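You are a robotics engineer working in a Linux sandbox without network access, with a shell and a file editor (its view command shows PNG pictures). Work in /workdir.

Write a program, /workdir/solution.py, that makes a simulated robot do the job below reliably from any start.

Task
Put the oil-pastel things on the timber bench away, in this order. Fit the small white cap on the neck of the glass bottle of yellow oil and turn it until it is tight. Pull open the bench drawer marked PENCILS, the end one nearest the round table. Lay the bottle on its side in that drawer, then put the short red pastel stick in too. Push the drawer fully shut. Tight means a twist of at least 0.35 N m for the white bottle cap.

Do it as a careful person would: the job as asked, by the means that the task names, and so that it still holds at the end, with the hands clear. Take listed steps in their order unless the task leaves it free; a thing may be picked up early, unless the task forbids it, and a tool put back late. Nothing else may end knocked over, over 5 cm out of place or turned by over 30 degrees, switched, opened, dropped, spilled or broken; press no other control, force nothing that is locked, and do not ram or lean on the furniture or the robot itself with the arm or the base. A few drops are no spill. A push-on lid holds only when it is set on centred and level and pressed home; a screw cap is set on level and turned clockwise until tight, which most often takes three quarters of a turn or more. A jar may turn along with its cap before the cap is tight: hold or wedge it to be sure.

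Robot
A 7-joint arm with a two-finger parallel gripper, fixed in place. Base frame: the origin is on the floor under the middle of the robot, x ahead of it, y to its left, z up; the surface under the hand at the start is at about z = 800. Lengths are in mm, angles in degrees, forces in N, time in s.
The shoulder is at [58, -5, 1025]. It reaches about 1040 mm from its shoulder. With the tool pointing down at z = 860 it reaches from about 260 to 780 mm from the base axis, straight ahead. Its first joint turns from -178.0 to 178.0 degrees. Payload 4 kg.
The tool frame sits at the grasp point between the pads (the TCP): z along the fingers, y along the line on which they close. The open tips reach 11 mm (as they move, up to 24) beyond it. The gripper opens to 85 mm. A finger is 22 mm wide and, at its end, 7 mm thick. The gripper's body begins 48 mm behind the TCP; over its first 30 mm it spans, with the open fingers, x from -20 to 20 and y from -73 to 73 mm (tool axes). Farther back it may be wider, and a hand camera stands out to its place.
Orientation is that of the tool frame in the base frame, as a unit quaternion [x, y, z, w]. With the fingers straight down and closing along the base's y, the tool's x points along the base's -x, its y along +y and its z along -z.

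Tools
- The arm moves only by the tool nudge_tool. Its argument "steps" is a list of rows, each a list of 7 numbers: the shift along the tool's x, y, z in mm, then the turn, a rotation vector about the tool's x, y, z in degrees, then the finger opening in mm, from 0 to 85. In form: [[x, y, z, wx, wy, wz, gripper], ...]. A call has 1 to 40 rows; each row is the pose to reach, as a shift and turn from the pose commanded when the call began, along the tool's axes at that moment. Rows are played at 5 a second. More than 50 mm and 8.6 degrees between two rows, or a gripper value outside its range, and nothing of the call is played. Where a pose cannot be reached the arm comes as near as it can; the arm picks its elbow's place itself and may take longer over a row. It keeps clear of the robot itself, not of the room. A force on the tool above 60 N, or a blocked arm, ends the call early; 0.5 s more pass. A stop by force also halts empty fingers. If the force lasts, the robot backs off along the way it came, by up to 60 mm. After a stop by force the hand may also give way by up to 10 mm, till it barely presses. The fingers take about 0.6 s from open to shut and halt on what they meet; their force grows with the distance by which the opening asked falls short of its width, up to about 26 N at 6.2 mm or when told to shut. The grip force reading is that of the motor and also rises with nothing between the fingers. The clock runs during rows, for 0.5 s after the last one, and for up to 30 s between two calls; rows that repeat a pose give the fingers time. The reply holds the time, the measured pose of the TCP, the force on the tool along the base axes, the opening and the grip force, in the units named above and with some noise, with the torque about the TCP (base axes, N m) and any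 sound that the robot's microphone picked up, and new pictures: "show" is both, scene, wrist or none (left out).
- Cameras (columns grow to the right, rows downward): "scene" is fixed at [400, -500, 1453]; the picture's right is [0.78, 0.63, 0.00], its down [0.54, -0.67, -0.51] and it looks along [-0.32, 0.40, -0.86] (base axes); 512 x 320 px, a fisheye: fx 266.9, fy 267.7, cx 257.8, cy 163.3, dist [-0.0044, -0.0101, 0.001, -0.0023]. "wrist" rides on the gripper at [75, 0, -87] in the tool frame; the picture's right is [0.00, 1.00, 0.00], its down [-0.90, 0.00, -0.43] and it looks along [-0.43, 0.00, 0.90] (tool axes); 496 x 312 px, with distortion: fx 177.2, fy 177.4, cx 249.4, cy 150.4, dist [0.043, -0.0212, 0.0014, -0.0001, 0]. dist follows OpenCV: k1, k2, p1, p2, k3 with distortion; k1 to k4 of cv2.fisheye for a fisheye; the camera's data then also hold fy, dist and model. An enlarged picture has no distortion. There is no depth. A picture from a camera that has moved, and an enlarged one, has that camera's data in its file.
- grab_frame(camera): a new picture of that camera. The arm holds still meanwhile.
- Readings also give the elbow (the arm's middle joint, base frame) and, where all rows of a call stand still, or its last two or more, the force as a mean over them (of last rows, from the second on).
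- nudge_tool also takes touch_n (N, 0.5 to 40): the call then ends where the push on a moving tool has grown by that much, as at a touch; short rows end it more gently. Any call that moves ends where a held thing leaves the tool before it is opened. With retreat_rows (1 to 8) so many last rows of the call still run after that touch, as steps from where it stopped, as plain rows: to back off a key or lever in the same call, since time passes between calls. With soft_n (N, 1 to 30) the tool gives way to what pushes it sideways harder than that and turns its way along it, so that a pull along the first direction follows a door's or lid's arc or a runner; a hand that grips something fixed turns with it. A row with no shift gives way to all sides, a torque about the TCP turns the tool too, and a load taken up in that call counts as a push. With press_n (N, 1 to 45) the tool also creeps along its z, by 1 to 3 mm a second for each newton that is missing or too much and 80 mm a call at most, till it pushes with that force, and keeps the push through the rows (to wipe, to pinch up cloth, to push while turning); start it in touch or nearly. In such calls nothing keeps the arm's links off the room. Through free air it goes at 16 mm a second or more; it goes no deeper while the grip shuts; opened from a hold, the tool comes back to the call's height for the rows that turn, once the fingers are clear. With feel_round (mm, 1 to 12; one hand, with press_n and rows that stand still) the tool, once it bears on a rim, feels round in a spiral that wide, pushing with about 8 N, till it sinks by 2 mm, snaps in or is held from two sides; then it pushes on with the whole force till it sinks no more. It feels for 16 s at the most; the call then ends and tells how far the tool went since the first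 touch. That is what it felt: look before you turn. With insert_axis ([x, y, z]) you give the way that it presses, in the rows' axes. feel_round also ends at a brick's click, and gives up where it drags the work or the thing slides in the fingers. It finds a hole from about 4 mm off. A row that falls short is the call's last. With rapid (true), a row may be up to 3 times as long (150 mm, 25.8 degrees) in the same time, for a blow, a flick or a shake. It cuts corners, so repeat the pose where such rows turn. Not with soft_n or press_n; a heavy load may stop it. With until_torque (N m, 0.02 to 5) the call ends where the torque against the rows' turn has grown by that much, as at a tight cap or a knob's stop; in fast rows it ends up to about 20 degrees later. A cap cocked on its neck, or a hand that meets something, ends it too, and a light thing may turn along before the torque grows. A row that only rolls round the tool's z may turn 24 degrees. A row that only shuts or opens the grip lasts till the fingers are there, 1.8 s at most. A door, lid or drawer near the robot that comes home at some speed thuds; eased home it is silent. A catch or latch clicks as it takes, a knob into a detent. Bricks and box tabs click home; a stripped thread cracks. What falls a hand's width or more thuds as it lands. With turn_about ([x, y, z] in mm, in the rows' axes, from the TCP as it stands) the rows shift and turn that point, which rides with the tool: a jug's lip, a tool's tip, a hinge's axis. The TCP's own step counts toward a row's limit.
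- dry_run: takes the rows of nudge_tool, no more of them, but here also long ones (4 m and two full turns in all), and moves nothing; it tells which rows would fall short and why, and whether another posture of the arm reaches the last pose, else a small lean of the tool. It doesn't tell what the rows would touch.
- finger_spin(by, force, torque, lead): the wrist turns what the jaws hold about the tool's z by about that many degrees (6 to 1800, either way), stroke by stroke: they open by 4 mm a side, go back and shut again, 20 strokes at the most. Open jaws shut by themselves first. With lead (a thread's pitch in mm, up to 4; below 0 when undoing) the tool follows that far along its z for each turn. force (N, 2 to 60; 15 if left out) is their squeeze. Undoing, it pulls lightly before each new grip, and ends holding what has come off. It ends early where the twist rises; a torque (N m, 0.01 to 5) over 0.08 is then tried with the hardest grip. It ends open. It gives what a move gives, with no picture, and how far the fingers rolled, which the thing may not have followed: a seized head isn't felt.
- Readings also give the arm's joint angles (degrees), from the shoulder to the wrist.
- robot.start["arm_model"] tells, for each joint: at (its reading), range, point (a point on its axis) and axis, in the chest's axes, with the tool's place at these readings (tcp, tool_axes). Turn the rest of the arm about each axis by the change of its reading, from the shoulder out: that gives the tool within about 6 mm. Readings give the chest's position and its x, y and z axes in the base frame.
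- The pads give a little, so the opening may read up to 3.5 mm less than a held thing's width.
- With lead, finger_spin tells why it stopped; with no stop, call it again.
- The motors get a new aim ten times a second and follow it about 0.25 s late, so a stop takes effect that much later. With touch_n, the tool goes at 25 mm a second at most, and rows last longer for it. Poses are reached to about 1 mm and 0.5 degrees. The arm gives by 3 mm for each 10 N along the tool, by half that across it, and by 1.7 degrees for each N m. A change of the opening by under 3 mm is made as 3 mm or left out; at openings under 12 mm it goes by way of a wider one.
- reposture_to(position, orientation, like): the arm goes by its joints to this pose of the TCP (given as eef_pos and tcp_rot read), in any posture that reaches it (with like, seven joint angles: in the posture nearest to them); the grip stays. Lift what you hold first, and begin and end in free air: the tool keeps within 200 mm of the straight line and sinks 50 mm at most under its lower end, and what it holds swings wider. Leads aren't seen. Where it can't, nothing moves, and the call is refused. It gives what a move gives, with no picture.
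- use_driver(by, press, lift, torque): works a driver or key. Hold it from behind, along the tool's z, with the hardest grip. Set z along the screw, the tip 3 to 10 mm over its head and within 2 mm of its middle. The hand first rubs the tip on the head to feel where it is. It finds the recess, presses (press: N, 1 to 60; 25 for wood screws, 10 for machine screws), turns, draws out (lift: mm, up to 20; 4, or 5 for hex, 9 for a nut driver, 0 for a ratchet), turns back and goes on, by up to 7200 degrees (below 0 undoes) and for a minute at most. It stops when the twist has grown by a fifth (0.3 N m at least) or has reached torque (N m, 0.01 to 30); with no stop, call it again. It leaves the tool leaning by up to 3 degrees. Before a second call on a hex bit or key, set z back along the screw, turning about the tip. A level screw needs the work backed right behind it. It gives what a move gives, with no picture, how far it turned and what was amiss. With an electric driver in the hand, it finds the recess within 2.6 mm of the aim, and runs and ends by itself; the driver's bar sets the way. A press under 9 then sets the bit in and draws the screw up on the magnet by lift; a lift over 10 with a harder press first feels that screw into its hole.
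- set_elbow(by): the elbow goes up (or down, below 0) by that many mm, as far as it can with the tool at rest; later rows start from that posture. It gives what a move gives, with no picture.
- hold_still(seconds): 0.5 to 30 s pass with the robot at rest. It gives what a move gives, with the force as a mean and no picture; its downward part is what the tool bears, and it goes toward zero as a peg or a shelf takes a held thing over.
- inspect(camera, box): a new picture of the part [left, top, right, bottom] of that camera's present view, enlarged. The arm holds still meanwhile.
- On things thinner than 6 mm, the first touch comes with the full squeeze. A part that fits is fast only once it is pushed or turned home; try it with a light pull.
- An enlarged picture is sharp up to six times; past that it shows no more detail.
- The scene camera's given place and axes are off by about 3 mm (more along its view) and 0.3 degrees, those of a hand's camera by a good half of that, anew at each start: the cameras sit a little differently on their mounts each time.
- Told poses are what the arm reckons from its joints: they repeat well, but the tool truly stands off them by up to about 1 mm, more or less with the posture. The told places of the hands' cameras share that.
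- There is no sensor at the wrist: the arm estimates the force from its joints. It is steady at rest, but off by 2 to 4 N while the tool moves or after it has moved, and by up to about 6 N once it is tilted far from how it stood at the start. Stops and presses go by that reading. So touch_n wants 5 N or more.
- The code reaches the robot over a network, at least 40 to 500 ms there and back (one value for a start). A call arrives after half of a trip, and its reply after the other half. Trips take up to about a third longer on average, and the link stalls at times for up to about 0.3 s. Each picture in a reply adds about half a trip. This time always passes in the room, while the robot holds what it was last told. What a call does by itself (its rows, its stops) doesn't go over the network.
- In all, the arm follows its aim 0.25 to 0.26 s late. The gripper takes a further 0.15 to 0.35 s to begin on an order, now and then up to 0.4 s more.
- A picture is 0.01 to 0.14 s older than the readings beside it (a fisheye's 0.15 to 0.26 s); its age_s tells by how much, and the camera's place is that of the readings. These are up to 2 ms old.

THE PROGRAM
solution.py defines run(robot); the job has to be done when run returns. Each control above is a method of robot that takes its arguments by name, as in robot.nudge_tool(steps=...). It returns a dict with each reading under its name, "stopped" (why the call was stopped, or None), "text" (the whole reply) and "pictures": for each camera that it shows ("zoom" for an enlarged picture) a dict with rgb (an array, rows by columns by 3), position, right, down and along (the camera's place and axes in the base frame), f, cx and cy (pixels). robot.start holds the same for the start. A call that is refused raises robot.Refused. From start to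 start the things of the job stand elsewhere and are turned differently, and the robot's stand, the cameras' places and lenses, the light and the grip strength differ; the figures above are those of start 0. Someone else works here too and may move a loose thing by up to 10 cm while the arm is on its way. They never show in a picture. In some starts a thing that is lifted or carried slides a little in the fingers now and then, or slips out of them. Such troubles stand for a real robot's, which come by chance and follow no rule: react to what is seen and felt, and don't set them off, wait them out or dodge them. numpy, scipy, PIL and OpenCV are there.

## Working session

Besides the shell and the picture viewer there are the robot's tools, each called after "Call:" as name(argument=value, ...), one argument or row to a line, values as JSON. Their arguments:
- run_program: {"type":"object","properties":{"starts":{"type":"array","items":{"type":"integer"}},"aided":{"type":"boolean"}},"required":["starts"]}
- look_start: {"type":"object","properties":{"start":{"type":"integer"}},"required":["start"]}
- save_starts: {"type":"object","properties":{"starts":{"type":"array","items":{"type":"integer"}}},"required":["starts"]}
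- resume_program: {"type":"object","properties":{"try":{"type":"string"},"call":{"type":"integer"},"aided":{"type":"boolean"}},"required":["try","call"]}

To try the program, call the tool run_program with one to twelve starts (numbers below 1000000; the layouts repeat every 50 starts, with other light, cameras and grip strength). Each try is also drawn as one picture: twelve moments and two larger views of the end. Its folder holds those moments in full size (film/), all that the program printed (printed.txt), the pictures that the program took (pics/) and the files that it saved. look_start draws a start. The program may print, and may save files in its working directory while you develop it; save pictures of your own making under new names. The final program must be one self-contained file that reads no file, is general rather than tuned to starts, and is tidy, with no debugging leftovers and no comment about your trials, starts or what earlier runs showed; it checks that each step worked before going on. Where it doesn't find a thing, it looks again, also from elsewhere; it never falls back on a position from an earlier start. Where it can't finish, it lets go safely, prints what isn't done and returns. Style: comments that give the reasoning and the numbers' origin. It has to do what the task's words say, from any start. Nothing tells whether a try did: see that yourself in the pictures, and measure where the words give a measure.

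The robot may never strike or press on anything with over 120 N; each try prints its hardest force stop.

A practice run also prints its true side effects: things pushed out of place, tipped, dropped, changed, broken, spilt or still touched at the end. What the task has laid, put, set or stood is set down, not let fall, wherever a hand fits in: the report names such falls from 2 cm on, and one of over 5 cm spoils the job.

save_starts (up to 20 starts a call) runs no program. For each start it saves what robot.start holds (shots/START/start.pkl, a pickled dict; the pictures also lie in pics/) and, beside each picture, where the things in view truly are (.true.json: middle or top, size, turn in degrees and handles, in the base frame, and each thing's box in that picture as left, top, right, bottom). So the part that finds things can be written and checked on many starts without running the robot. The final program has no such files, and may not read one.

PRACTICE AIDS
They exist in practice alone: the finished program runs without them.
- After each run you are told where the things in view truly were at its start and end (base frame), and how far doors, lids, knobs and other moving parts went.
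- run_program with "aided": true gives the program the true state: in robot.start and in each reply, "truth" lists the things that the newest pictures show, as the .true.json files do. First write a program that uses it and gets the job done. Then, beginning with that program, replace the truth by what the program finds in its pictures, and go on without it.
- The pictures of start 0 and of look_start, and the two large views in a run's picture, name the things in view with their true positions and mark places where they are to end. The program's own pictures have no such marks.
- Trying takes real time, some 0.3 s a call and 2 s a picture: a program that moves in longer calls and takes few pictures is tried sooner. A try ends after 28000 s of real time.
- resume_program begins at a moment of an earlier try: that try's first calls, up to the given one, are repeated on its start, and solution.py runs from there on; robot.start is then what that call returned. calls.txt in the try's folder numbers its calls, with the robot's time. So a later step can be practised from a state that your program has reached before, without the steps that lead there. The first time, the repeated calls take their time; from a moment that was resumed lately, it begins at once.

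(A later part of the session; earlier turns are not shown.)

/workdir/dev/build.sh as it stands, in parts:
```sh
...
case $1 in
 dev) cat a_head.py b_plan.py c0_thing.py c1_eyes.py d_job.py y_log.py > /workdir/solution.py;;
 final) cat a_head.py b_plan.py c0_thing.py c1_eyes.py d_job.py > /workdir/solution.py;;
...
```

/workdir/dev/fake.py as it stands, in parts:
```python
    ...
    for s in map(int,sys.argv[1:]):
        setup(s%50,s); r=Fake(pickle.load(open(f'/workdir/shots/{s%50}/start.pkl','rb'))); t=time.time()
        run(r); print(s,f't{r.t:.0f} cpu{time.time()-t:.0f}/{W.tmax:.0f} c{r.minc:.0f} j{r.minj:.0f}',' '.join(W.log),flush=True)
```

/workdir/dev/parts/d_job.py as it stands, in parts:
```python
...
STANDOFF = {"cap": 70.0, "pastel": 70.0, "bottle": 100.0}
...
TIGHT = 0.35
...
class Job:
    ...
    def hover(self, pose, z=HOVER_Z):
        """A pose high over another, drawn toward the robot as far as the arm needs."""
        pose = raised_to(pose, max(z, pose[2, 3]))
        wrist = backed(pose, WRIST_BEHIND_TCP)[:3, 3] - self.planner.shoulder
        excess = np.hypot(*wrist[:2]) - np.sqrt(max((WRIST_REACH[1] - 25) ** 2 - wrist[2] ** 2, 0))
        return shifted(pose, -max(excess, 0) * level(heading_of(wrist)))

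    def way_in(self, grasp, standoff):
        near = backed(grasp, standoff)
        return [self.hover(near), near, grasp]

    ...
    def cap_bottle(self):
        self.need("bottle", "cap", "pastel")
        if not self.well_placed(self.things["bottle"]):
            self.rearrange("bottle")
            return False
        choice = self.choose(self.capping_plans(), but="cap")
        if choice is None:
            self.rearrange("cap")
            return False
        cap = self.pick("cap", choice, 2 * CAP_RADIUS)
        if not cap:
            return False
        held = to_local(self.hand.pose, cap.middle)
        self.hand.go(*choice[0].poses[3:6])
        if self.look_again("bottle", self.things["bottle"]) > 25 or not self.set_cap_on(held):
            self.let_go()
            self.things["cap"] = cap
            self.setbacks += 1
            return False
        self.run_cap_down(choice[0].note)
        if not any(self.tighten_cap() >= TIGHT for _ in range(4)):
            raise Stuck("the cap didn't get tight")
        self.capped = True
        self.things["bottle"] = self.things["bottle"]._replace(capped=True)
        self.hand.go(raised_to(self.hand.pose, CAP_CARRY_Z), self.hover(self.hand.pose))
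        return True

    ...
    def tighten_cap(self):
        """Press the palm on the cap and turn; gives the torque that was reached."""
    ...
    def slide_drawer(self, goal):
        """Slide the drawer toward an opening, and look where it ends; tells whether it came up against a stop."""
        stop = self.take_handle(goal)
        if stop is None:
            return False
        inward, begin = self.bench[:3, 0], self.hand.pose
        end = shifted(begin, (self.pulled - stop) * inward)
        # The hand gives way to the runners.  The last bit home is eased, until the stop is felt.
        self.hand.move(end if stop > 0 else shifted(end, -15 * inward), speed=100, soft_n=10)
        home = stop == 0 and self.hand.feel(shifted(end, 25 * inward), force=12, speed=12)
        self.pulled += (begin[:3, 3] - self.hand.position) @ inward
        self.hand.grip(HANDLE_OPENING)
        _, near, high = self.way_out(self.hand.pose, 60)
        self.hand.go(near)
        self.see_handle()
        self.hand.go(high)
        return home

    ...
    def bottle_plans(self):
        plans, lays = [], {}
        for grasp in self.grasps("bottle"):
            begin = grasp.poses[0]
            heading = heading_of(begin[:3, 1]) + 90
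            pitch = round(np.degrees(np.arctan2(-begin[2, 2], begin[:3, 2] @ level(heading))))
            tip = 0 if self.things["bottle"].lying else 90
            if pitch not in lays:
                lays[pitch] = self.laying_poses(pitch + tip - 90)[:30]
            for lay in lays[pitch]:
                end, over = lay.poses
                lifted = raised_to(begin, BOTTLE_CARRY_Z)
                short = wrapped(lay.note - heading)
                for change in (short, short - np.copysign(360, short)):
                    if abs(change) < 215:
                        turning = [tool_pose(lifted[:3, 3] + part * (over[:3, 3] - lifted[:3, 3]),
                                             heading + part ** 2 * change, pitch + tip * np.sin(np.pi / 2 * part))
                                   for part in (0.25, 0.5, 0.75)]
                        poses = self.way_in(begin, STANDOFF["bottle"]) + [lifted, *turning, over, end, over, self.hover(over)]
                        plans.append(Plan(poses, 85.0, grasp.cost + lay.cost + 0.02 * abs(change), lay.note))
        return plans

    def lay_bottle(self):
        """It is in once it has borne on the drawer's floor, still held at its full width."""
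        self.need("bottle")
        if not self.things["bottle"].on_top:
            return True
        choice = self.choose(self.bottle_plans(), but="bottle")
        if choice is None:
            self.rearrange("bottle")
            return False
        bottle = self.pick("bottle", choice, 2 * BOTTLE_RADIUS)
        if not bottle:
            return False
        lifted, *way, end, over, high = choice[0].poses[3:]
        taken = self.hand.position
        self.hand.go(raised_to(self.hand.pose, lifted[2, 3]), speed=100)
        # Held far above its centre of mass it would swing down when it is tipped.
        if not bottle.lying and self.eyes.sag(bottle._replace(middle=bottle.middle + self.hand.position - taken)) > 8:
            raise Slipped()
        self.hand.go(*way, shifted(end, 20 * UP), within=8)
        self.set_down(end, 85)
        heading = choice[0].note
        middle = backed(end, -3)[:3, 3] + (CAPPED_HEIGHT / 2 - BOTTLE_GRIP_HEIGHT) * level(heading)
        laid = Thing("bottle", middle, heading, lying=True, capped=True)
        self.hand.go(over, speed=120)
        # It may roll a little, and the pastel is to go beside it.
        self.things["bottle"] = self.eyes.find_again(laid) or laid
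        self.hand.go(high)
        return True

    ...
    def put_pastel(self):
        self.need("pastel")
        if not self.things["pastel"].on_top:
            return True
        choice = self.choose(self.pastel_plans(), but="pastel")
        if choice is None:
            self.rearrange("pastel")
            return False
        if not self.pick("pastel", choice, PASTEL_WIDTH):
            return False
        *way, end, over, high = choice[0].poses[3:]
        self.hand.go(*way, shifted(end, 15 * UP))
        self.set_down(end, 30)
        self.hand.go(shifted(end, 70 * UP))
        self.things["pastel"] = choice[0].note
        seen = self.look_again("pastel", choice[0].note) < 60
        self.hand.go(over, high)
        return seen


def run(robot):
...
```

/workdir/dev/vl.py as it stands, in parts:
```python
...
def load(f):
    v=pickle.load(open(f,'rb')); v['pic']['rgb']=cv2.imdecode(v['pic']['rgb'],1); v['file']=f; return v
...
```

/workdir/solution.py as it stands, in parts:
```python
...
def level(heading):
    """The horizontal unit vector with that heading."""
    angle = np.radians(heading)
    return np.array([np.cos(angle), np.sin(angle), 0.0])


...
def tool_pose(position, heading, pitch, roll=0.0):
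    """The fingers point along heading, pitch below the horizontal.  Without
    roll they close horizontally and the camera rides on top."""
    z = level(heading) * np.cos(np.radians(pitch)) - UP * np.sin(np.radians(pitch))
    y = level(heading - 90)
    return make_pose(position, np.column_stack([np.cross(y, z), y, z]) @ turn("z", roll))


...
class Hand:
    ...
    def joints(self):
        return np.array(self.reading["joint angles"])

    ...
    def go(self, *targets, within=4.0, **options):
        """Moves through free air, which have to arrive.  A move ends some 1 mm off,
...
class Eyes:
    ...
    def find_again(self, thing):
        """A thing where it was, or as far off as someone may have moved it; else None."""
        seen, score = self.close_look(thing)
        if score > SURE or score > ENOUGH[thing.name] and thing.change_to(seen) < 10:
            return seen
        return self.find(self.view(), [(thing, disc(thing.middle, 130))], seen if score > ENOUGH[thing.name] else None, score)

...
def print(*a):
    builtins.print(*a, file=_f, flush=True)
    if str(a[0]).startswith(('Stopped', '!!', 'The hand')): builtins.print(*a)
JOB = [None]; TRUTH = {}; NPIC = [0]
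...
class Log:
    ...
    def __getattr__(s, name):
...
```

View /workdir/view/m.png

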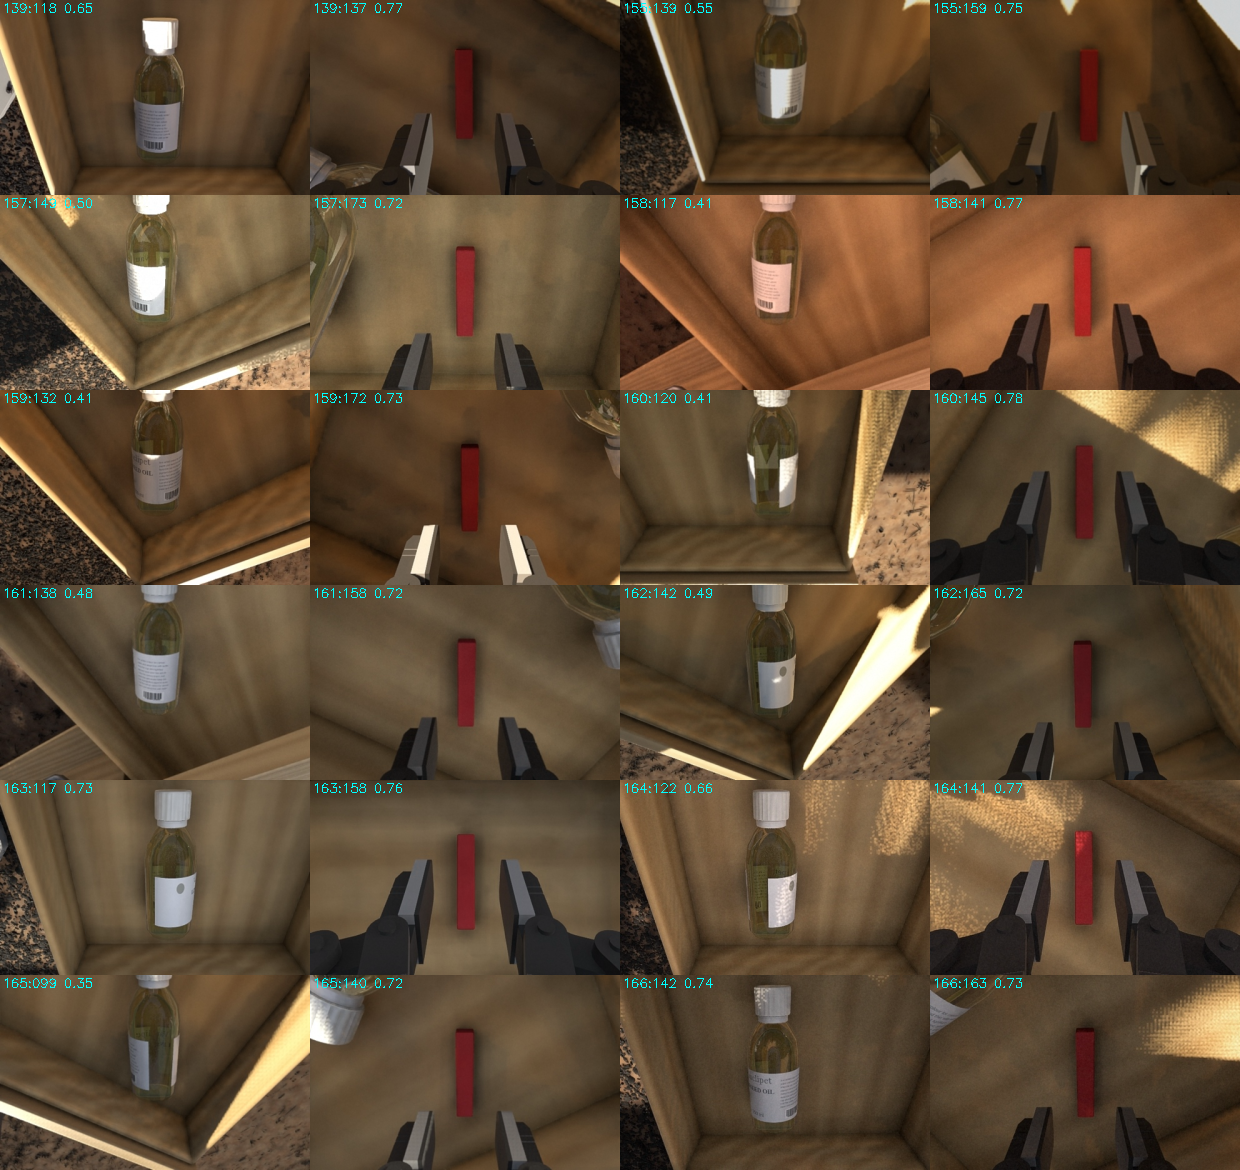

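```bash
cd /workdir; grep -h "TORQUE\|!! torque" runs/02[79]*/log.txt runs/030*/log.txt | awk '{print $NF}' | tr '\n' ' '; echo; grep "heard" runs/02[79]*/log.txt runs/030*/log.txt | sed -E 's/runs.//; s/.log.txt//; s/ p \[.*heard/ heard/' | cut -c1-110; grep -h -B1 "feel<slide_drawer<shut" runs/030*/log.txt | sed -E 's/ j \[[^]]*\]//; s/ M \[[^]]*\]//' | cut -c1-150 | grep -v "^--" | head -14; grep -c "feel<set_cap_on" runs/02[79]*/log.txt runs/030*/log.txt | awk -F: '{printf "%s ", $2}'
```

```text
0.41 0.54 0.4 0.52 0.51 0.36 0.17 0.37 0.44 0.46 0.43 0.36 0.52 0.44 0.34 0.5 0.47 0.37 0.38 0.41 0.51 0.43 0.46 0.57 0.44 0.55 0.5 0.46 0.42 0.4 0.3 0.48 0.47 0.37 0.53 0.39 
027_start126:163 t341 feel<slide_drawer<shut_drawer heard: thud|stopped in row 11: the force on the tool chang
027_start128:158 t295 feel<slide_drawer<shut_drawer heard: thud|stopped in row 11: the force on the tool chang
027_start129:167 t296 feel<slide_drawer<shut_drawer heard: thud|stopped in row 10: the force on the tool chang
027_start133:188 t348 feel<slide_drawer<shut_drawer heard: thud|stopped in row 10: the force on the tool chang
027_start134:129 t260 feel<slide_drawer<shut_drawer heard: thud|stopped in row 10: the force on the tool chang
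027_start135:205 t369 feel<slide_drawer<shut_drawer heard: thud|stopped in row 12: the force on the tool chang
027_start136:188 t322 feel<slide_drawer<shut_drawer heard: thud|stopped in row 12: the force on the tool chang
027_start137:161 t335 feel<slide_drawer<shut_drawer heard: thud|stopped in row 10: the force on the tool chang
029_start132:184 t326 feel<slide_drawer<shut_drawer heard: thud|stopped in row 12: the force on the tool chang
029_start139:182 t312 feel<slide_drawer<shut_drawer heard: thud
029_start139:207 t353 feel<slide_drawer<shut_drawer heard: thud
029_start139:243 t412 feel<slide_drawer<shut_drawer heard: thud
029_start139:291 t489 feel<slide_drawer<shut_drawer heard: thud
029_start139:315 t527 feel<slide_drawer<shut_drawer heard: thud
029_start151:164 t320 feel<slide_drawer<shut_drawer heard: thud|stopped in row 10: the force on the tool chang
029_start153:158 t299 feel<slide_drawer<shut_drawer heard: thud|stopped in row 12: the force on the tool chang
029_start154:167 t344 feel<slide_drawer<shut_drawer heard: thud|stopped in row 13: the force on the tool chang
029_start156:166 t306 feel<slide_drawer<shut_drawer heard: thud|stopped in row 13: the force on the tool chang
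030_start139:148 t268 feel<slide_drawer<shut_drawer heard: thud|stopped in row 15: the force on the tool chang
030_start155:169 t330 feel<slide_drawer<shut_drawer heard: thud|stopped in row 10: the force on the tool chang
030_start157:183 t323 feel<slide_drawer<shut_drawer heard: thud|stopped in row 13: the force on the tool chang
030_start158:152 t320 feel<slide_drawer<shut_drawer heard: thud|stopped in row 10: the force on the tool chang
030_start159:183 t360 feel<slide_drawer<shut_drawer heard: thud|stopped in row 9: the force on the tool change
030_start160:155 t294 feel<slide_drawer<shut_drawer heard: thud|stopped in row 11: the force on the tool chang
030_start162:176 t332 feel<slide_drawer<shut_drawer heard: thud|stopped in row 11: the force on the tool chang
030_start163:169 t369 feel<slide_drawer<shut_drawer heard: thud|stopped in row 13: the force on the tool chang
030_start164:151 t324 feel<slide_drawer<shut_drawer heard: thud|stopped in row 16: the force on the tool chang
030_start165:151 t266 feel<slide_drawer<shut_drawer heard: thud|stopped in row 10: the force on the tool chang
030_start166:174 t304 feel<slide_drawer<shut_drawer heard: thud|stopped in row 10: the force on the tool chang
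147 t264 slide_drawer<shut_drawer p [616.4, -410.1, 693.7] F [-4.2, -3.3, -1.0] w 9.8 27.3 
148 t268 feel<slide_drawer<shut_drawer p [631.5, -394.8, 693.6] F [-2.7, -0.4, -1.2] w 9.8 28.0 heard: thud|stopped in row 15: the force on the tool c
168 t327 slide_drawer<shut_drawer p [502.3, 320.5, 696.7] F [-4.0, 0.2, 0.5] w 9.6 41.9 
169 t330 feel<slide_drawer<shut_drawer p [516.1, 320.5, 696.8] F [-0.3, 1.7, 0.2] w 9.6 41.4 heard: thud|stopped in row 10: the force on the tool chan
182 t320 slide_drawer<shut_drawer p [495.9, 321.1, 697.1] F [-2.3, -2.4, -0.3] w 9.7 42.9 
183 t323 feel<slide_drawer<shut_drawer p [516.2, 321.4, 697.0] F [1.7, -0.6, -1.7] w 9.7 42.4 heard: thud|stopped in row 13: the force on the tool cha
151 t318 slide_drawer<shut_drawer p [235.9, 449.7, 693.7] F [0.5, -7.7, -1.0] w 10.0 40.0 
152 t320 feel<slide_drawer<shut_drawer p [235.9, 466.4, 693.5] F [1.1, -7.0, 1.9] w 10.0 39.8 heard: thud|stopped in row 10: the force on the tool cha
182 t357 slide_drawer<shut_drawer p [581.7, -128.5, 694.0] F [1.8, 3.4, 6.7] w 9.5 33.6 
183 t360 feel<slide_drawer<shut_drawer p [590.9, -137.8, 693.9] F [0.6, -0.5, 2.0] w 9.5 33.5 heard: thud|stopped in row 9: the force on the tool chan
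154 t290 slide_drawer<shut_drawer p [544.0, 162.1, 692.7] F [-2.3, -5.0, -3.7] w 9.6 31.6 
155 t294 feel<slide_drawer<shut_drawer p [557.1, 175.4, 692.5] F [-2.6, -5.5, -1.3] w 9.6 31.6 heard: thud|stopped in row 11: the force on the tool ch
168 t326 slide_drawer<shut_drawer p [399.6, 319.0, 697.8] F [-5.0, 0.1, -0.2] w 9.6 44.9 
169 t329 feel<slide_drawer<shut_drawer p [416.7, 319.0, 697.7] F [-1.9, 2.0, 1.0] w 9.6 45.5 stopped in row 11: the force on the tool changed by as mu
0 1 2 1 1 1 1 1 1 1 1 1 1 1 1 1 1 1 1 1 0 1 1 0 1 1 1 1 1 1 1 1 1 1 1 1 
```

```bash
cd /workdir; python - <<'E'
def rep(a,b):
    global s
    assert s.count(a)==1,(s.count(a),a); s=s.replace(a,b)
p='dev/parts/d_job.py'; s=open(p).read()
rep('force=12, speed=12)','force=12, speed=5)')
rep('''        if not any(self.tighten_cap() >= TIGHT for _ in range(4)):''','''        # The torque is read to about 0.06 N m, so a close first result is followed by another go.
        if not any(self.tighten_cap() >= TIGHT + margin for margin in (0.08, 0.03, 0, 0, 0)):''')
rep('''                        poses = self.way_in(begin, STANDOFF["bottle"]) + [lifted, *turning, over, end, over, self.hover(over)]
''','''                        high = self.hover(tool_pose(over[:3, 3], lay.note, 90))       # from here all of it shows
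                        poses = self.way_in(begin, STANDOFF["bottle"]) + [lifted, *turning, over, end, over, high]
''')
rep('''        self.hand.go(over, speed=120)
        # It may roll a little, and the pastel is to go beside it.
        self.things["bottle"] = self.eyes.find_again(laid) or laid
        self.hand.go(high)
''','''        self.hand.go(over, high)
        # It may roll a little, and the pastel is to go beside it.
        self.things["bottle"] = self.eyes.find_again(laid) or laid
''')
open(p,'w').write(s)
E
cat > dev/parts/z_fault.py <<'E'


# ================= DEV: injected faults
FAULTS = __FAULTS__
_Log = Log
class Log(_Log):
    def __init__(s, r):
        _Log.__init__(s, r)
        key = [round(x) for x in r.start['joint angles']]
        s.faults = [list(f) for f in FAULTS.get(tuple(key), [])]; s.fired = {}
        if not s.faults: print('!! no fault for', key)
    def nudge_tool(s, **kw):
        st = []; f = sys._getframe(1)
        while f and f.f_code.co_name not in ('repeat', 'run', '_run'): st.append(f.f_code.co_name); f = f.f_back
        where = '<'.join(x for x in st if x not in ('play', 'move', '<genexpr>', 'logged'))
        for f in s.faults:
            if f[0] == 'drop' and where.startswith(f[1]) and JOB[0].hand.trail:
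                f[2] -= 1
                if f[2] == 0:
                    k = int(len(kw['steps']) * f[3]); w = min(85, JOB[0].hand.width + 14)
                    for row in kw['steps'][k:k + 3]: row[6] = w
                    kw['steps'] += [[*kw['steps'][-1][:6], 0.0]] * 4
                    print('!! FAULT', f, s.n + 1)
        return _Log.__getattr__(s, 'nudge_tool')(**kw)
_look = Job.look_again
def look_again(s, name, supposed):
    for f in s.hand.robot.faults:
        if f[0] == 'move' and f[1] == name:
            f[2] -= 1
            if f[2] == 0:
                t = s.things[name]; supposed = s.things[name] = t._replace(middle=t.middle + 95 * level(f[3]), heading=t.heading + 40 * t.lying)
                print('!! FAULT', f, s.hand.robot.n + 1)
    return _look(s, name, supposed)
Job.look_again = look_again
E
cat > dev/fault.py <<'E'
import sys,pickle
spec=eval(sys.argv[1]); F={}
for s,f in spec.items():
    F[tuple(round(x) for x in pickle.load(open(f'/workdir/shots/{s%50}/start.pkl','rb'))['joint angles'])]=f
assert len(F)==len(spec)
open('/workdir/solution.py','a').write(open('/workdir/dev/parts/z_fault.py').read().replace('__FAULTS__',repr(F)))
E
python - <<'E'
import pickle
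for s in range(0,40,3): print(s, pickle.load(open(f'/workdir/shots/{s}/start.pkl','rb'))['joint angles'])
E
grep -m1 "" runs/030_start160/log.txt | cut -c1-100
```

```text
0 [-27.1, 21.2, -59.8, 82.9, 18.3, 86.3, 147.8]
3 [54.3, 3.6, -2.0, 83.2, 0.1, 93.2, 123.7]
6 [63.8, 4.3, 2.8, 78.1, -0.2, 97.7, 119.0]
9 [16.4, 26.6, -23.5, 64.4, 10.3, 90.9, 142.6]
12 [-36.9, 29.0, -74.9, 76.3, 28.0, 94.8, 146.6]
15 [48.6, 33.3, 94.6, 86.0, -33.3, 95.9, -137.0]
18 [50.2, 3.2, -2.3, 81.3, 0.1, 95.3, 127.5]
21 [66.7, 4.6, 2.4, 78.6, -0.2, 96.8, 115.7]
24 [94.0, 7.0, 9.8, 78.6, -1.2, 94.4, 95.7]
27 [-7.9, 13.0, 28.3, 77.4, -6.1, 91.1, -144.6]
30 [-6.7, 0.3, 6.6, 86.7, 0.0, 93.0, -166.7]
33 [-50.3, 14.9, 1.6, 83.1, -0.4, 81.9, -128.0]
36 [-26.9, 13.5, 17.1, 71.5, -3.9, 95.5, -136.7]
39 [-55.4, 16.5, 16.3, 78.9, -4.7, 85.3, -108.5]
1 t8 reposture<travel<travel<find_bench p [289.9, 398.0, 1199.7] F [0.7, -2.0, -0.5] M [0.32, 0.23, 
```

```bash
cd /workdir; ls dev dev/parts runs | head -100; wc -l dev/parts/*
```

```text
dev:
build.sh
e1.py
e2.py
e3.py
e4.py
ends.py
fake.py
fault.py
fk.sh
kin.py
m1.py
mont.py
movers.py
movers2.py
movers3.py
moves.py
old
parts
pq.sh
pr.sh
show.py
slides.py
summ.py
t1.py
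t10.py
t11.py
t12.py
t13.py
t14.py
t15.py
t16.py
t17.py
t18.py
t2.py
t3.py
t4.py
t5.py
t6.py
t7.py
t8.py
t9.py
truth.py
vl.py
vv.py
xlib.py

dev/parts:
a_head.py
b_plan.py
c0_thing.py
c1_eyes.py
c1_view.py
d_job.py
x_shim.py
y_log.py
z_collect.py
z_fault.py

runs:
002_start1
004_start0
005_start15
006_start15
007_start15
008_start15
009_start0
010_start0
011_start0
012_start0
013_start0
014_start0
015_start0
015_start101
015_start102
015_start103
015_start104
015_start105
015_start106
015_start107
015_start108
015_start109
015_start110
015_start15
016_start0
017_start0
018_start104
018_start108
019_start108
020_start108
021_start108
022_start108
023_start108
024_start108
024_start111
024_start112
024_start113
025_start114
025_start115
025_start116
   139 dev/parts/a_head.py
   308 dev/parts/b_plan.py
    66 dev/parts/c0_thing.py
   319 dev/parts/c1_eyes.py
   223 dev/parts/c1_view.py
   716 dev/parts/d_job.py
    69 dev/parts/x_shim.py
    57 dev/parts/y_log.py
     8 dev/parts/z_collect.py
    34 dev/parts/z_fault.py
  1939 total
```

```bash
cd /workdir; cat dev/parts/a_head.py dev/parts/b_plan.py
```

```text
"""Cap the oil bottle, then put it and the red pastel away in the PENCILS drawer.

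Everything is found with the wrist camera, because the scene camera need not
show the bench at all.  Lengths are in mm, angles in degrees, forces in N.
Poses are 4 x 4 matrices in the base frame.
"""
import itertools
from collections import Counter, namedtuple

import cv2
import numpy as np
from scipy.spatial.transform import Rotation

# The furniture, measured in wrist pictures.  Bench frame: origin on the floor
# under the top's front corner at the round table's end (the left one for who
# faces the drawers), x into the bench, y to the left.
BENCH_Z = 800.0
BENCH_LENGTH, BENCH_DEPTH = 1700.0, 850.0
CLUTTER_X, CLUTTER_Y = 325.0, -468.0      # canvases and paints fill the top behind and right of this
DRAWER_Y = -283.0                 # middle of the end drawer, the PENCILS one
HANDLE_X, HANDLE_Z, HANDLE_WIDTH = -25.0, 690.0, 10.0
FRONT_X, FRONT_THICKNESS, FRONT_HALF_WIDTH = 13.0, 20.0, 164.0
DRAWER_HALF_WIDTH, DRAWER_FLOOR_Z, DRAWER_TOP_Z = 141.0, 638.0, 756.0

# The things, measured likewise; heights count from their foot.
CAP_RADIUS, CAP_HEIGHT = 17.0, 22.0
BOTTLE_RADIUS, BOTTLE_HEIGHT = 29.0, 143.0
CAPPED_HEIGHT = 147.0
BOTTLE_GRIP_HEIGHT = 62.0         # about its centre of mass, so it hangs level
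PASTEL_LENGTH, PASTEL_WIDTH = 64.0, 12.0

UP = np.array([0.0, 0.0, 1.0])


class Stuck(Exception):
    """A step can't be finished."""


class Slipped(Exception):
    """What was carried has left the fingers, or turned in them."""


# ---------------------------------------------------------------- geometry

def unit(vector):
    return vector / np.linalg.norm(vector, axis=-1, keepdims=True)


def level(heading):
    """The horizontal unit vector with that heading."""
    angle = np.radians(heading)
    return np.array([np.cos(angle), np.sin(angle), 0.0])


def heading_of(vector):
    return np.degrees(np.arctan2(vector[1], vector[0]))


def wrapped(angle, period=360.0):
    return (angle + period / 2) % period - period / 2


def at_height(point, z):
    return np.array([point[0], point[1], z], float)


def apart(a, b):
    """Horizontal distance."""
    return np.hypot(a[0] - b[0], a[1] - b[1])


def turn(axis, angle):
    return Rotation.from_euler(axis, angle, degrees=True).as_matrix()


def make_pose(position, rotation):
    pose = np.eye(4)
    pose[:3, :3], pose[:3, 3] = rotation, position
    return pose


def tool_pose(position, heading, pitch, roll=0.0):
    """The fingers point along heading, pitch below the horizontal.  Without
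    roll they close horizontally and the camera rides on top."""
    z = level(heading) * np.cos(np.radians(pitch)) - UP * np.sin(np.radians(pitch))
    y = level(heading - 90)
    return make_pose(position, np.column_stack([np.cross(y, z), y, z]) @ turn("z", roll))


def placed(pose, position):
    return make_pose(position, pose[:3, :3])


def shifted(pose, offset):
    return placed(pose, pose[:3, 3] + offset)


def raised_to(pose, z):
    return placed(pose, at_height(pose[:3, 3], z))


def backed(pose, distance):
    return shifted(pose, -distance * pose[:3, 2])


def rolled(pose, angle):
    return make_pose(pose[:3, 3], pose[:3, :3] @ turn("z", angle))


def to_base(frame, points):
    return np.asarray(points, float) @ frame[:3, :3].T + frame[:3, 3]


def to_local(frame, points):
    return (np.asarray(points, float) - frame[:3, 3]) @ frame[:3, :3]


# Obstacles are functions that give each point's distance from them.

def box(frame, low, high):
    middle, half = np.add(high, low) / 2, np.subtract(high, low) / 2

    def distance(points):
        beyond = np.abs(to_local(frame, points) - middle) - half
        return np.linalg.norm(np.maximum(beyond, 0), axis=-1) + np.minimum(beyond.max(axis=-1), 0)
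    return distance


def rod(start, end, radius):
    start, span = np.asarray(start, float), np.subtract(end, start)

    def distance(points):
        part = np.clip((points - start) @ span / (span @ span), 0, 1)
        return np.linalg.norm(points - start - part[..., None] * span, axis=-1) - radius
    return distance


def distance_from(obstacles, points):
    return np.min([obstacle(points) for obstacle in obstacles], axis=0)


# ---------------------------------------------------------------- planning

# The robot's own stand, measured in pictures.  The arm doesn't avoid it by
# itself, and the plate is as high as the drawer.
PLATE = box(np.eye(4), (-88, -132, 700), (162, 215, 740))
STAND = [PLATE,
         rod((0, 0, 0), (0, 0, 700), 75),                 # pedestal
         rod((-55, 165, 740), (-55, 165, 1500), 25),      # camera mast
         rod((-50, 165, 1545), (-10, 150, 1545), 65)]     # its head

WRIST_BEHIND_TCP = 309.5          # from robot.start["arm_model"]
WRIST_REACH = (255.0, 727.0)      # from the shoulder, with the elbow 4+ deg off its ends

# Spheres that cover the hand, but for the finger tips, which are meant to come
# close to things: x, y, z in the tool frame, radius, and y's share of the opening.
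HAND = np.array([(0, 0, -250, 48, 0), (0, 0, -200, 46, 0), (0, 0, -155, 44, 0), (0, 0, -112, 42, 0),
                 (0, 0, -76, 30, 0), (80, 0, -98, 22, 0), (55, 0, -120, 20, 0)]      # .. camera, bracket
                + [(x, side * y, z, radius, side * share) for side in (-1, 1) for x, y, z, radius, share in
                   ((56, 28, -160, 26, 0), (0, 41, -72, 22, 0.125), (0, 18, -40, 17, 0.425), (0, 4, -10, 12, 0.5))])

# A chain of poses joined by straight moves, and the fingers' widest opening on it.
Plan = namedtuple("Plan", "poses opening cost note", defaults=(0.0, None))


def chains_of(plans):
    """The plans' poses as one array; each chain rests at its end until all are equally long."""
    length = max(2, *(len(plan.poses) for plan in plans))
    return np.array([plan.poses + plan.poses[-1:] * (length - len(plan.poses)) for plan in plans])


class Planner:
    """The arm's kinematics, and the choice of a way and a posture for a move."""

    def __init__(self, start):
        model = start["arm_model"]
        chest = make_pose(start["chest position"], np.array(start["chest axes"]).T)
        self.zero = np.array(model["at"])
        self.low, self.high = np.array(model["range"], float).T
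        self.points = to_base(chest, model["point"])
        self.axes = unit(np.array(model["axis"]) @ chest[:3, :3].T)
        self.tool = chest @ make_pose(model["tcp"], np.array(model["tool_axes"]).T)
        self.shoulder = at_height(self.points[0], self.points[1][2])
        self.column = rod(at_height(self.shoulder, 740), self.shoulder, 65)

    def forward(self, joints):
        """Tool poses, and the joints' points and axes, for many postures at once."""
        angles = np.radians(joints - self.zero)[..., None, None]
        moved = np.tile(np.eye(4), (len(joints), 1, 1))
        points, axes = np.empty((2, len(joints), 7, 3))
        for j, (point, axis) in enumerate(zip(self.points, self.axes)):
            rotation = moved[:, :3, :3]
            points[:, j], axes[:, j] = rotation @ point + moved[:, :3, 3], rotation @ axis
            skew = np.cross(np.eye(3), axis)
            rotation = rotation @ (np.eye(3) + np.sin(angles[:, j]) * skew
                                   + (1 - np.cos(angles[:, j])) * (skew @ skew))
            moved[:, :3, :3], moved[:, :3, 3] = rotation, points[:, j] - rotation @ point
        return moved @ self.tool, points, axes

    def solve(self, targets, joints, rounds):
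        """Least-motion inverse kinematics, which is how the arm itself follows
        rows.  Gives the joints and the error left (1 degree counts as 5 mm)."""
        lever = 300.0
        for left in range(rounds, -1, -1):
            poses, points, axes = self.forward(joints)
            twist = Rotation.from_matrix(targets[:, :3, :3] @ poses[:, :3, :3].transpose(0, 2, 1))
            error = np.hstack([targets[:, :3, 3] - poses[:, :3, 3], lever * twist.as_rotvec()])
            if left == 0 or np.abs(error).max() < 0.3:
                return joints, np.linalg.norm(error, axis=1)
            rates = np.concatenate([np.cross(axes, poses[:, None, :3, 3] - points), lever * axes], axis=2)
            damped = rates.transpose(0, 2, 1) @ rates + 100 * np.eye(6)
            step = np.degrees(rates @ np.linalg.solve(damped, error[..., None]))[..., 0]
            joints = joints + step * np.minimum(1, 25 / (np.abs(step).max(axis=1, keepdims=True) + 1e-9))

    def hand_clearance(self, poses, obstacles, opening):
        local = HAND[:, :3] + np.multiply.outer(opening, np.outer(HAND[:, 4], (0, 1, 0)))
        centres = local @ np.swapaxes(poses[..., :3, :3], -1, -2) + poses[..., None, :3, 3]
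        return (distance_from(obstacles + STAND + [self.column], centres) - HAND[:, 3]).min(axis=-1)

    def clearance(self, joints, obstacles, opening):
        """The least gap that the arm leaves.  Its links, some 45 mm in radius,
        count as thicker because their place is only predicted."""
        poses, points, _ = self.forward(joints)
        shoulder, elbow, wrist = points[:, 1, None], points[:, 3, None], points[:, 5, None]
        upper = shoulder + np.linspace(0.3, 1, 8)[:, None] * (elbow - shoulder)
        fore = elbow + np.linspace(0.2, 1, 5)[:, None] * (wrist - elbow)
        links = distance_from(obstacles + STAND, np.concatenate([upper, fore], axis=1)).min(axis=1)
        links = np.minimum(links, self.column(fore).min(axis=1))
        return np.minimum(links - 72, self.hand_clearance(poses, obstacles, opening))

    def joint_room(self, joints):
        return np.minimum(joints - self.low, self.high - joints).min(axis=-1)

    def within_reach(self, poses):
        wrists = poses[..., :3, 3] - WRIST_BEHIND_TCP * poses[..., :3, 2]
        reach = np.linalg.norm(wrists - self.shoulder, axis=-1)
        return (reach > WRIST_REACH[0]) & (reach < WRIST_REACH[1])

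    def sift(self, plans, obstacles):
        """The plans, cheapest first, that pass a quick test of their single poses, the arm's links aside."""
        if not plans:
            return []
        poses, openings = chains_of(plans), np.array([[plan.opening] for plan in plans])
        fit = self.within_reach(poses) & (self.hand_clearance(poses, obstacles, openings) > 4)
        return sorted(itertools.compress(plans, fit.all(axis=1)), key=lambda plan: plan.cost)

    def postures(self, targets):
        """Postures for each pose: seven places of the elbow, the wrist bent either way."""
        swings = np.tile([0.0, -15, 15, -32, 32, -50, 50], len(targets))
        owner = np.repeat(np.arange(len(targets)), 7)
        wrists = targets[owner, :3, 3] - WRIST_BEHIND_TCP * targets[owner, :3, 2] - self.shoulder
        seeds = np.tile([0.0, 45, 0, 80, 0, 60, 0], (len(owner), 1))
        seeds[:, 0], seeds[:, 2] = heading_of(wrists.T) + swings, 2 * swings
        joints, error = self.solve(targets[owner], seeds, 40)
        flipped = joints * [1, 1, 1, 1, 1, -1, 1] + [0, 0, 0, 0, 180, 0, 180]
        joints = wrapped(np.vstack([joints, flipped]))
        good = (np.tile(error, 2) < 1) & (self.joint_room(joints) > 3)
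        return joints[good], np.tile(owner, 2)[good]

    def choose(self, plans, obstacles, now):
        """The best of some plans and the posture to begin it in, or None.

        Each plan is played through from each posture, and is rated by the least
        room that it leaves to obstacles and to the joints' ends.
        """
        plans = self.sift(plans, obstacles)
        for first in range(0, min(len(plans), 800), 100):
            batch = plans[first:first + 100]
            chains = chains_of(batch)
            openings, costs = np.array([(plan.opening, plan.cost) for plan in batch]).T
            starts, owner = self.postures(chains[:, 0])
            room = self.play(chains[owner], starts, obstacles, openings[owner])
            if (room > 0).any():
                effort = 0.02 * np.abs(starts - now).max(axis=1) + 0.04 * np.abs(starts[:, 2])
                best = np.argmax(np.where(room > 0, room - effort - costs[owner], -np.inf))
                return batch[owner[best]], starts[best]
        return None

    def play(self, chains, joints, obstacles, openings):
        """The least room along each chain, up to 25; 0 where it can't be followed."""
        room, joints = np.full(len(chains), 25.0), joints.copy()
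        for leg in range(chains.shape[1] - 1):
            begin, end = chains[:, leg], chains[:, leg + 1]
            shift = end[:, :3, 3] - begin[:, :3, 3]
            twist = Rotation.from_matrix(end[:, :3, :3] @ begin[:, :3, :3].transpose(0, 2, 1)).as_rotvec()
            steps = 1 + int(max(np.linalg.norm(shift, axis=1).max(initial=0) / 35,
                                np.degrees(np.linalg.norm(twist, axis=1).max(initial=0)) / 12))
            for part in np.linspace(0, 1, steps + 1)[1:]:
                live = np.flatnonzero(room > 0)
                if not len(live):
                    return room
                targets = begin[live]
                targets[:, :3, 3] += part * shift[live]
                targets[:, :3, :3] = Rotation.from_rotvec(part * twist[live]).as_matrix() @ targets[:, :3, :3]
                reached, error = self.solve(targets, joints[live], 4)
                here = np.minimum(self.clearance(reached, obstacles, openings[live]) - 3,
                                  2 * (self.joint_room(reached) - 5))
                # A leap of the joints means a singular posture on the way.
                smooth = (error < 2) & (np.abs(reached - joints[live]).max(axis=1) < 35)
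                room[live], joints[live] = np.where(smooth, np.minimum(room[live], here), 0), reached
        return room

    def route(self, now, goal, obstacles, opening):
        """Postures to pass from now to goal: straight if that is clear, else by one more."""
        need = min(15, self.clearance(np.array([now, goal]), obstacles, opening).min() - 3)

        def clear(a, b):
            steps = np.linspace(a, b, 2 + int(np.abs(b - a).max() / 4))
            return self.clearance(steps, obstacles, opening).min() >= need
        if clear(now, goal):
            return [goal]
        random = np.random.default_rng(0)
        spread = random.normal(size=(600, 7)) * random.uniform(5, 50, size=(600, 1))
        vias = np.clip((now + goal) / 2 + spread, self.low + 8, self.high - 8)
        vias = vias[self.clearance(vias, obstacles, opening) > need + 10]
        for via in sorted(vias, key=lambda q: np.linalg.norm(q - now) + np.linalg.norm(q - goal)):
            if clear(now, via) and clear(via, goal):
                return [via, goal]
        raise Stuck("the arm has no clear way")


# ---------------------------------------------------------------- moving

class Hand:
    """The robot's calls, in terms of base-frame poses."""

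    def __init__(self, robot):
        self.robot = robot
        self.planner = Planner(robot.start)
        self.reading = robot.start
        self.opening = 85.0
        self.trail = []               # while something is carried: the poses since it was taken

    @property
    def pose(self):
        return make_pose(self.reading["eef_pos"], Rotation.from_quat(self.reading["tcp_rot"]).as_matrix())

    @property
    def position(self):
        return np.array(self.reading["eef_pos"])

    @property
    def joints(self):
        return np.array(self.reading["joint angles"])

    @property
    def width(self):
        return self.reading["grip_width"]

    def play(self, rows, **options):
        """Play rows of shift and turn; tells whether they ran to their end."""
        steps = [[*map(float, row), float(self.opening)] for row in rows]
        width = self.width
        self.reading = self.robot.nudge_tool(steps=steps, **options)
        if self.trail and (self.width < width - 5 or "left the tool" in str(self.reading["stopped"])):
            raise Slipped()
        return not self.reading["stopped"]

    def row_to(self, target):
        relative = np.linalg.inv(self.pose) @ target
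        return np.r_[relative[:3, 3], Rotation.from_matrix(relative[:3, :3]).as_rotvec(degrees=True)]

    def move(self, target, speed=200.0, spin=40.0, **options):
        """Go straight to a pose, easing in and out; speeds are the peaks, per second."""
        whole = self.row_to(target)
        # Rows come 5 a second; a cosine ramp peaks at pi / 2 times its mean speed.
        count = 1 + int(5 * np.pi / 2 * max(np.linalg.norm(whole[:3]) / speed, np.linalg.norm(whole[3:]) / spin))
        if count > 40:
            halfway = self.pose @ make_pose(whole[:3] / 2, Rotation.from_rotvec(whole[3:] / 2, degrees=True).as_matrix())
            return self.move(halfway, speed, spin, **options) and self.move(target, speed, spin, **options)
        return self.play(np.outer((1 - np.cos(np.pi * np.arange(1, count + 1) / count)) / 2, whole), **options)

    def go(self, *targets, within=4.0, **options):
        """Moves through free air, which have to arrive.  A move ends some 1 mm off,
        differently each time, and more after a push; then it is made again."""
        for target in targets:
            for _ in range(4):
                # An arm that sags under a new load may pass for blocked, so it goes on once more, by touch.
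                if not self.move(target, **options) and not self.move(target, 60, touch_n=15):
                    raise Stuck("the arm was stopped on its way")
                miss = np.linalg.norm(self.position - target[:3, 3])
                if miss < within:
                    break
            if miss > 12:
                raise Stuck("the arm didn't get where it was sent")
            if self.trail:
                self.trail.append(target)

    def settle(self, target):
        self.go(target, within=0.9)

    def press(self, force, rows=6):
        self.play(np.zeros((rows, 6)), press_n=force)

    def turn_step(self, angle, shift=(0, 0, 0), rows=5, **options):
        """Roll a little with the fingers pointing down, and shift early on the way.
        Gives the horizontal force on the hand, x and y, and the torque against the roll."""
        parts = np.arange(1, rows + 1) / rows
        self.play(np.hstack([np.outer(np.minimum(1, 2 * parts), shift @ self.pose[:3, :3]),
                             np.outer(parts, (0, 0, angle))]), **options)
        return np.r_[self.reading["force"][:2], self.reading["moment"][2]]

    def twist(self, angle, speed, **options):
        """Roll about the fingers, clockwise as seen from behind them."""
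        count = int(np.ceil(5 * abs(angle) / speed))
        return self.play(np.outer(np.arange(1, count + 1) / count, [0, 0, 0, 0, 0, angle]), **options)

    def feel(self, target, force=6.0, speed=20.0):
        """Creep toward a pose; tells whether something was touched on the way."""
        whole = self.row_to(target)
        count = min(40, 1 + int(5 * np.linalg.norm(whole[:3]) / speed))
        return not self.play(np.outer(np.arange(1, count + 1) / count, whole), touch_n=force)

    def grip(self, opening):
        """Open or shut the fingers and wait for them; gives their width."""
        self.opening, self.trail = opening, []
        self.play(np.zeros((3, 6)))
        return self.width

    def travel(self, goal, obstacles):
        """Go by the joints to a posture."""
        for posture in self.planner.route(self.joints, goal, obstacles, self.opening):
            self.reposture(posture)

    def reposture(self, goal, splits=4):
        """The robot picks another, unchecked way when the tool would stray far
        from the straight line or sink, so such moves are made in halves."""
        if np.abs(goal - self.joints).max() < 1:
            return
        poses = self.planner.forward(np.linspace(self.joints, goal, 15))[0]
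        path = poses[:, :3, 3]
        strays = np.linalg.norm(path - np.linspace(path[0], path[-1], 15), axis=1).max() > 140
        sinks = path[:, 2].min() < min(path[0, 2], path[-1, 2]) - 35
        if not (strays or sinks) or not splits:
            try:
                self.reading = self.robot.reposture_to(
                    position=path[-1].tolist(), like=goal.tolist(),
                    orientation=Rotation.from_matrix(poses[-1, :3, :3]).as_quat().tolist())
            except self.robot.Refused:
                if not splits:
                    raise Stuck("the arm found no way to its next posture")
            else:
                if self.reading["stopped"]:
                    raise Stuck("the arm was stopped on its way")
                return
        self.reposture((self.joints + goal) / 2, splits - 1)
        self.reposture(goal, splits - 1)
```

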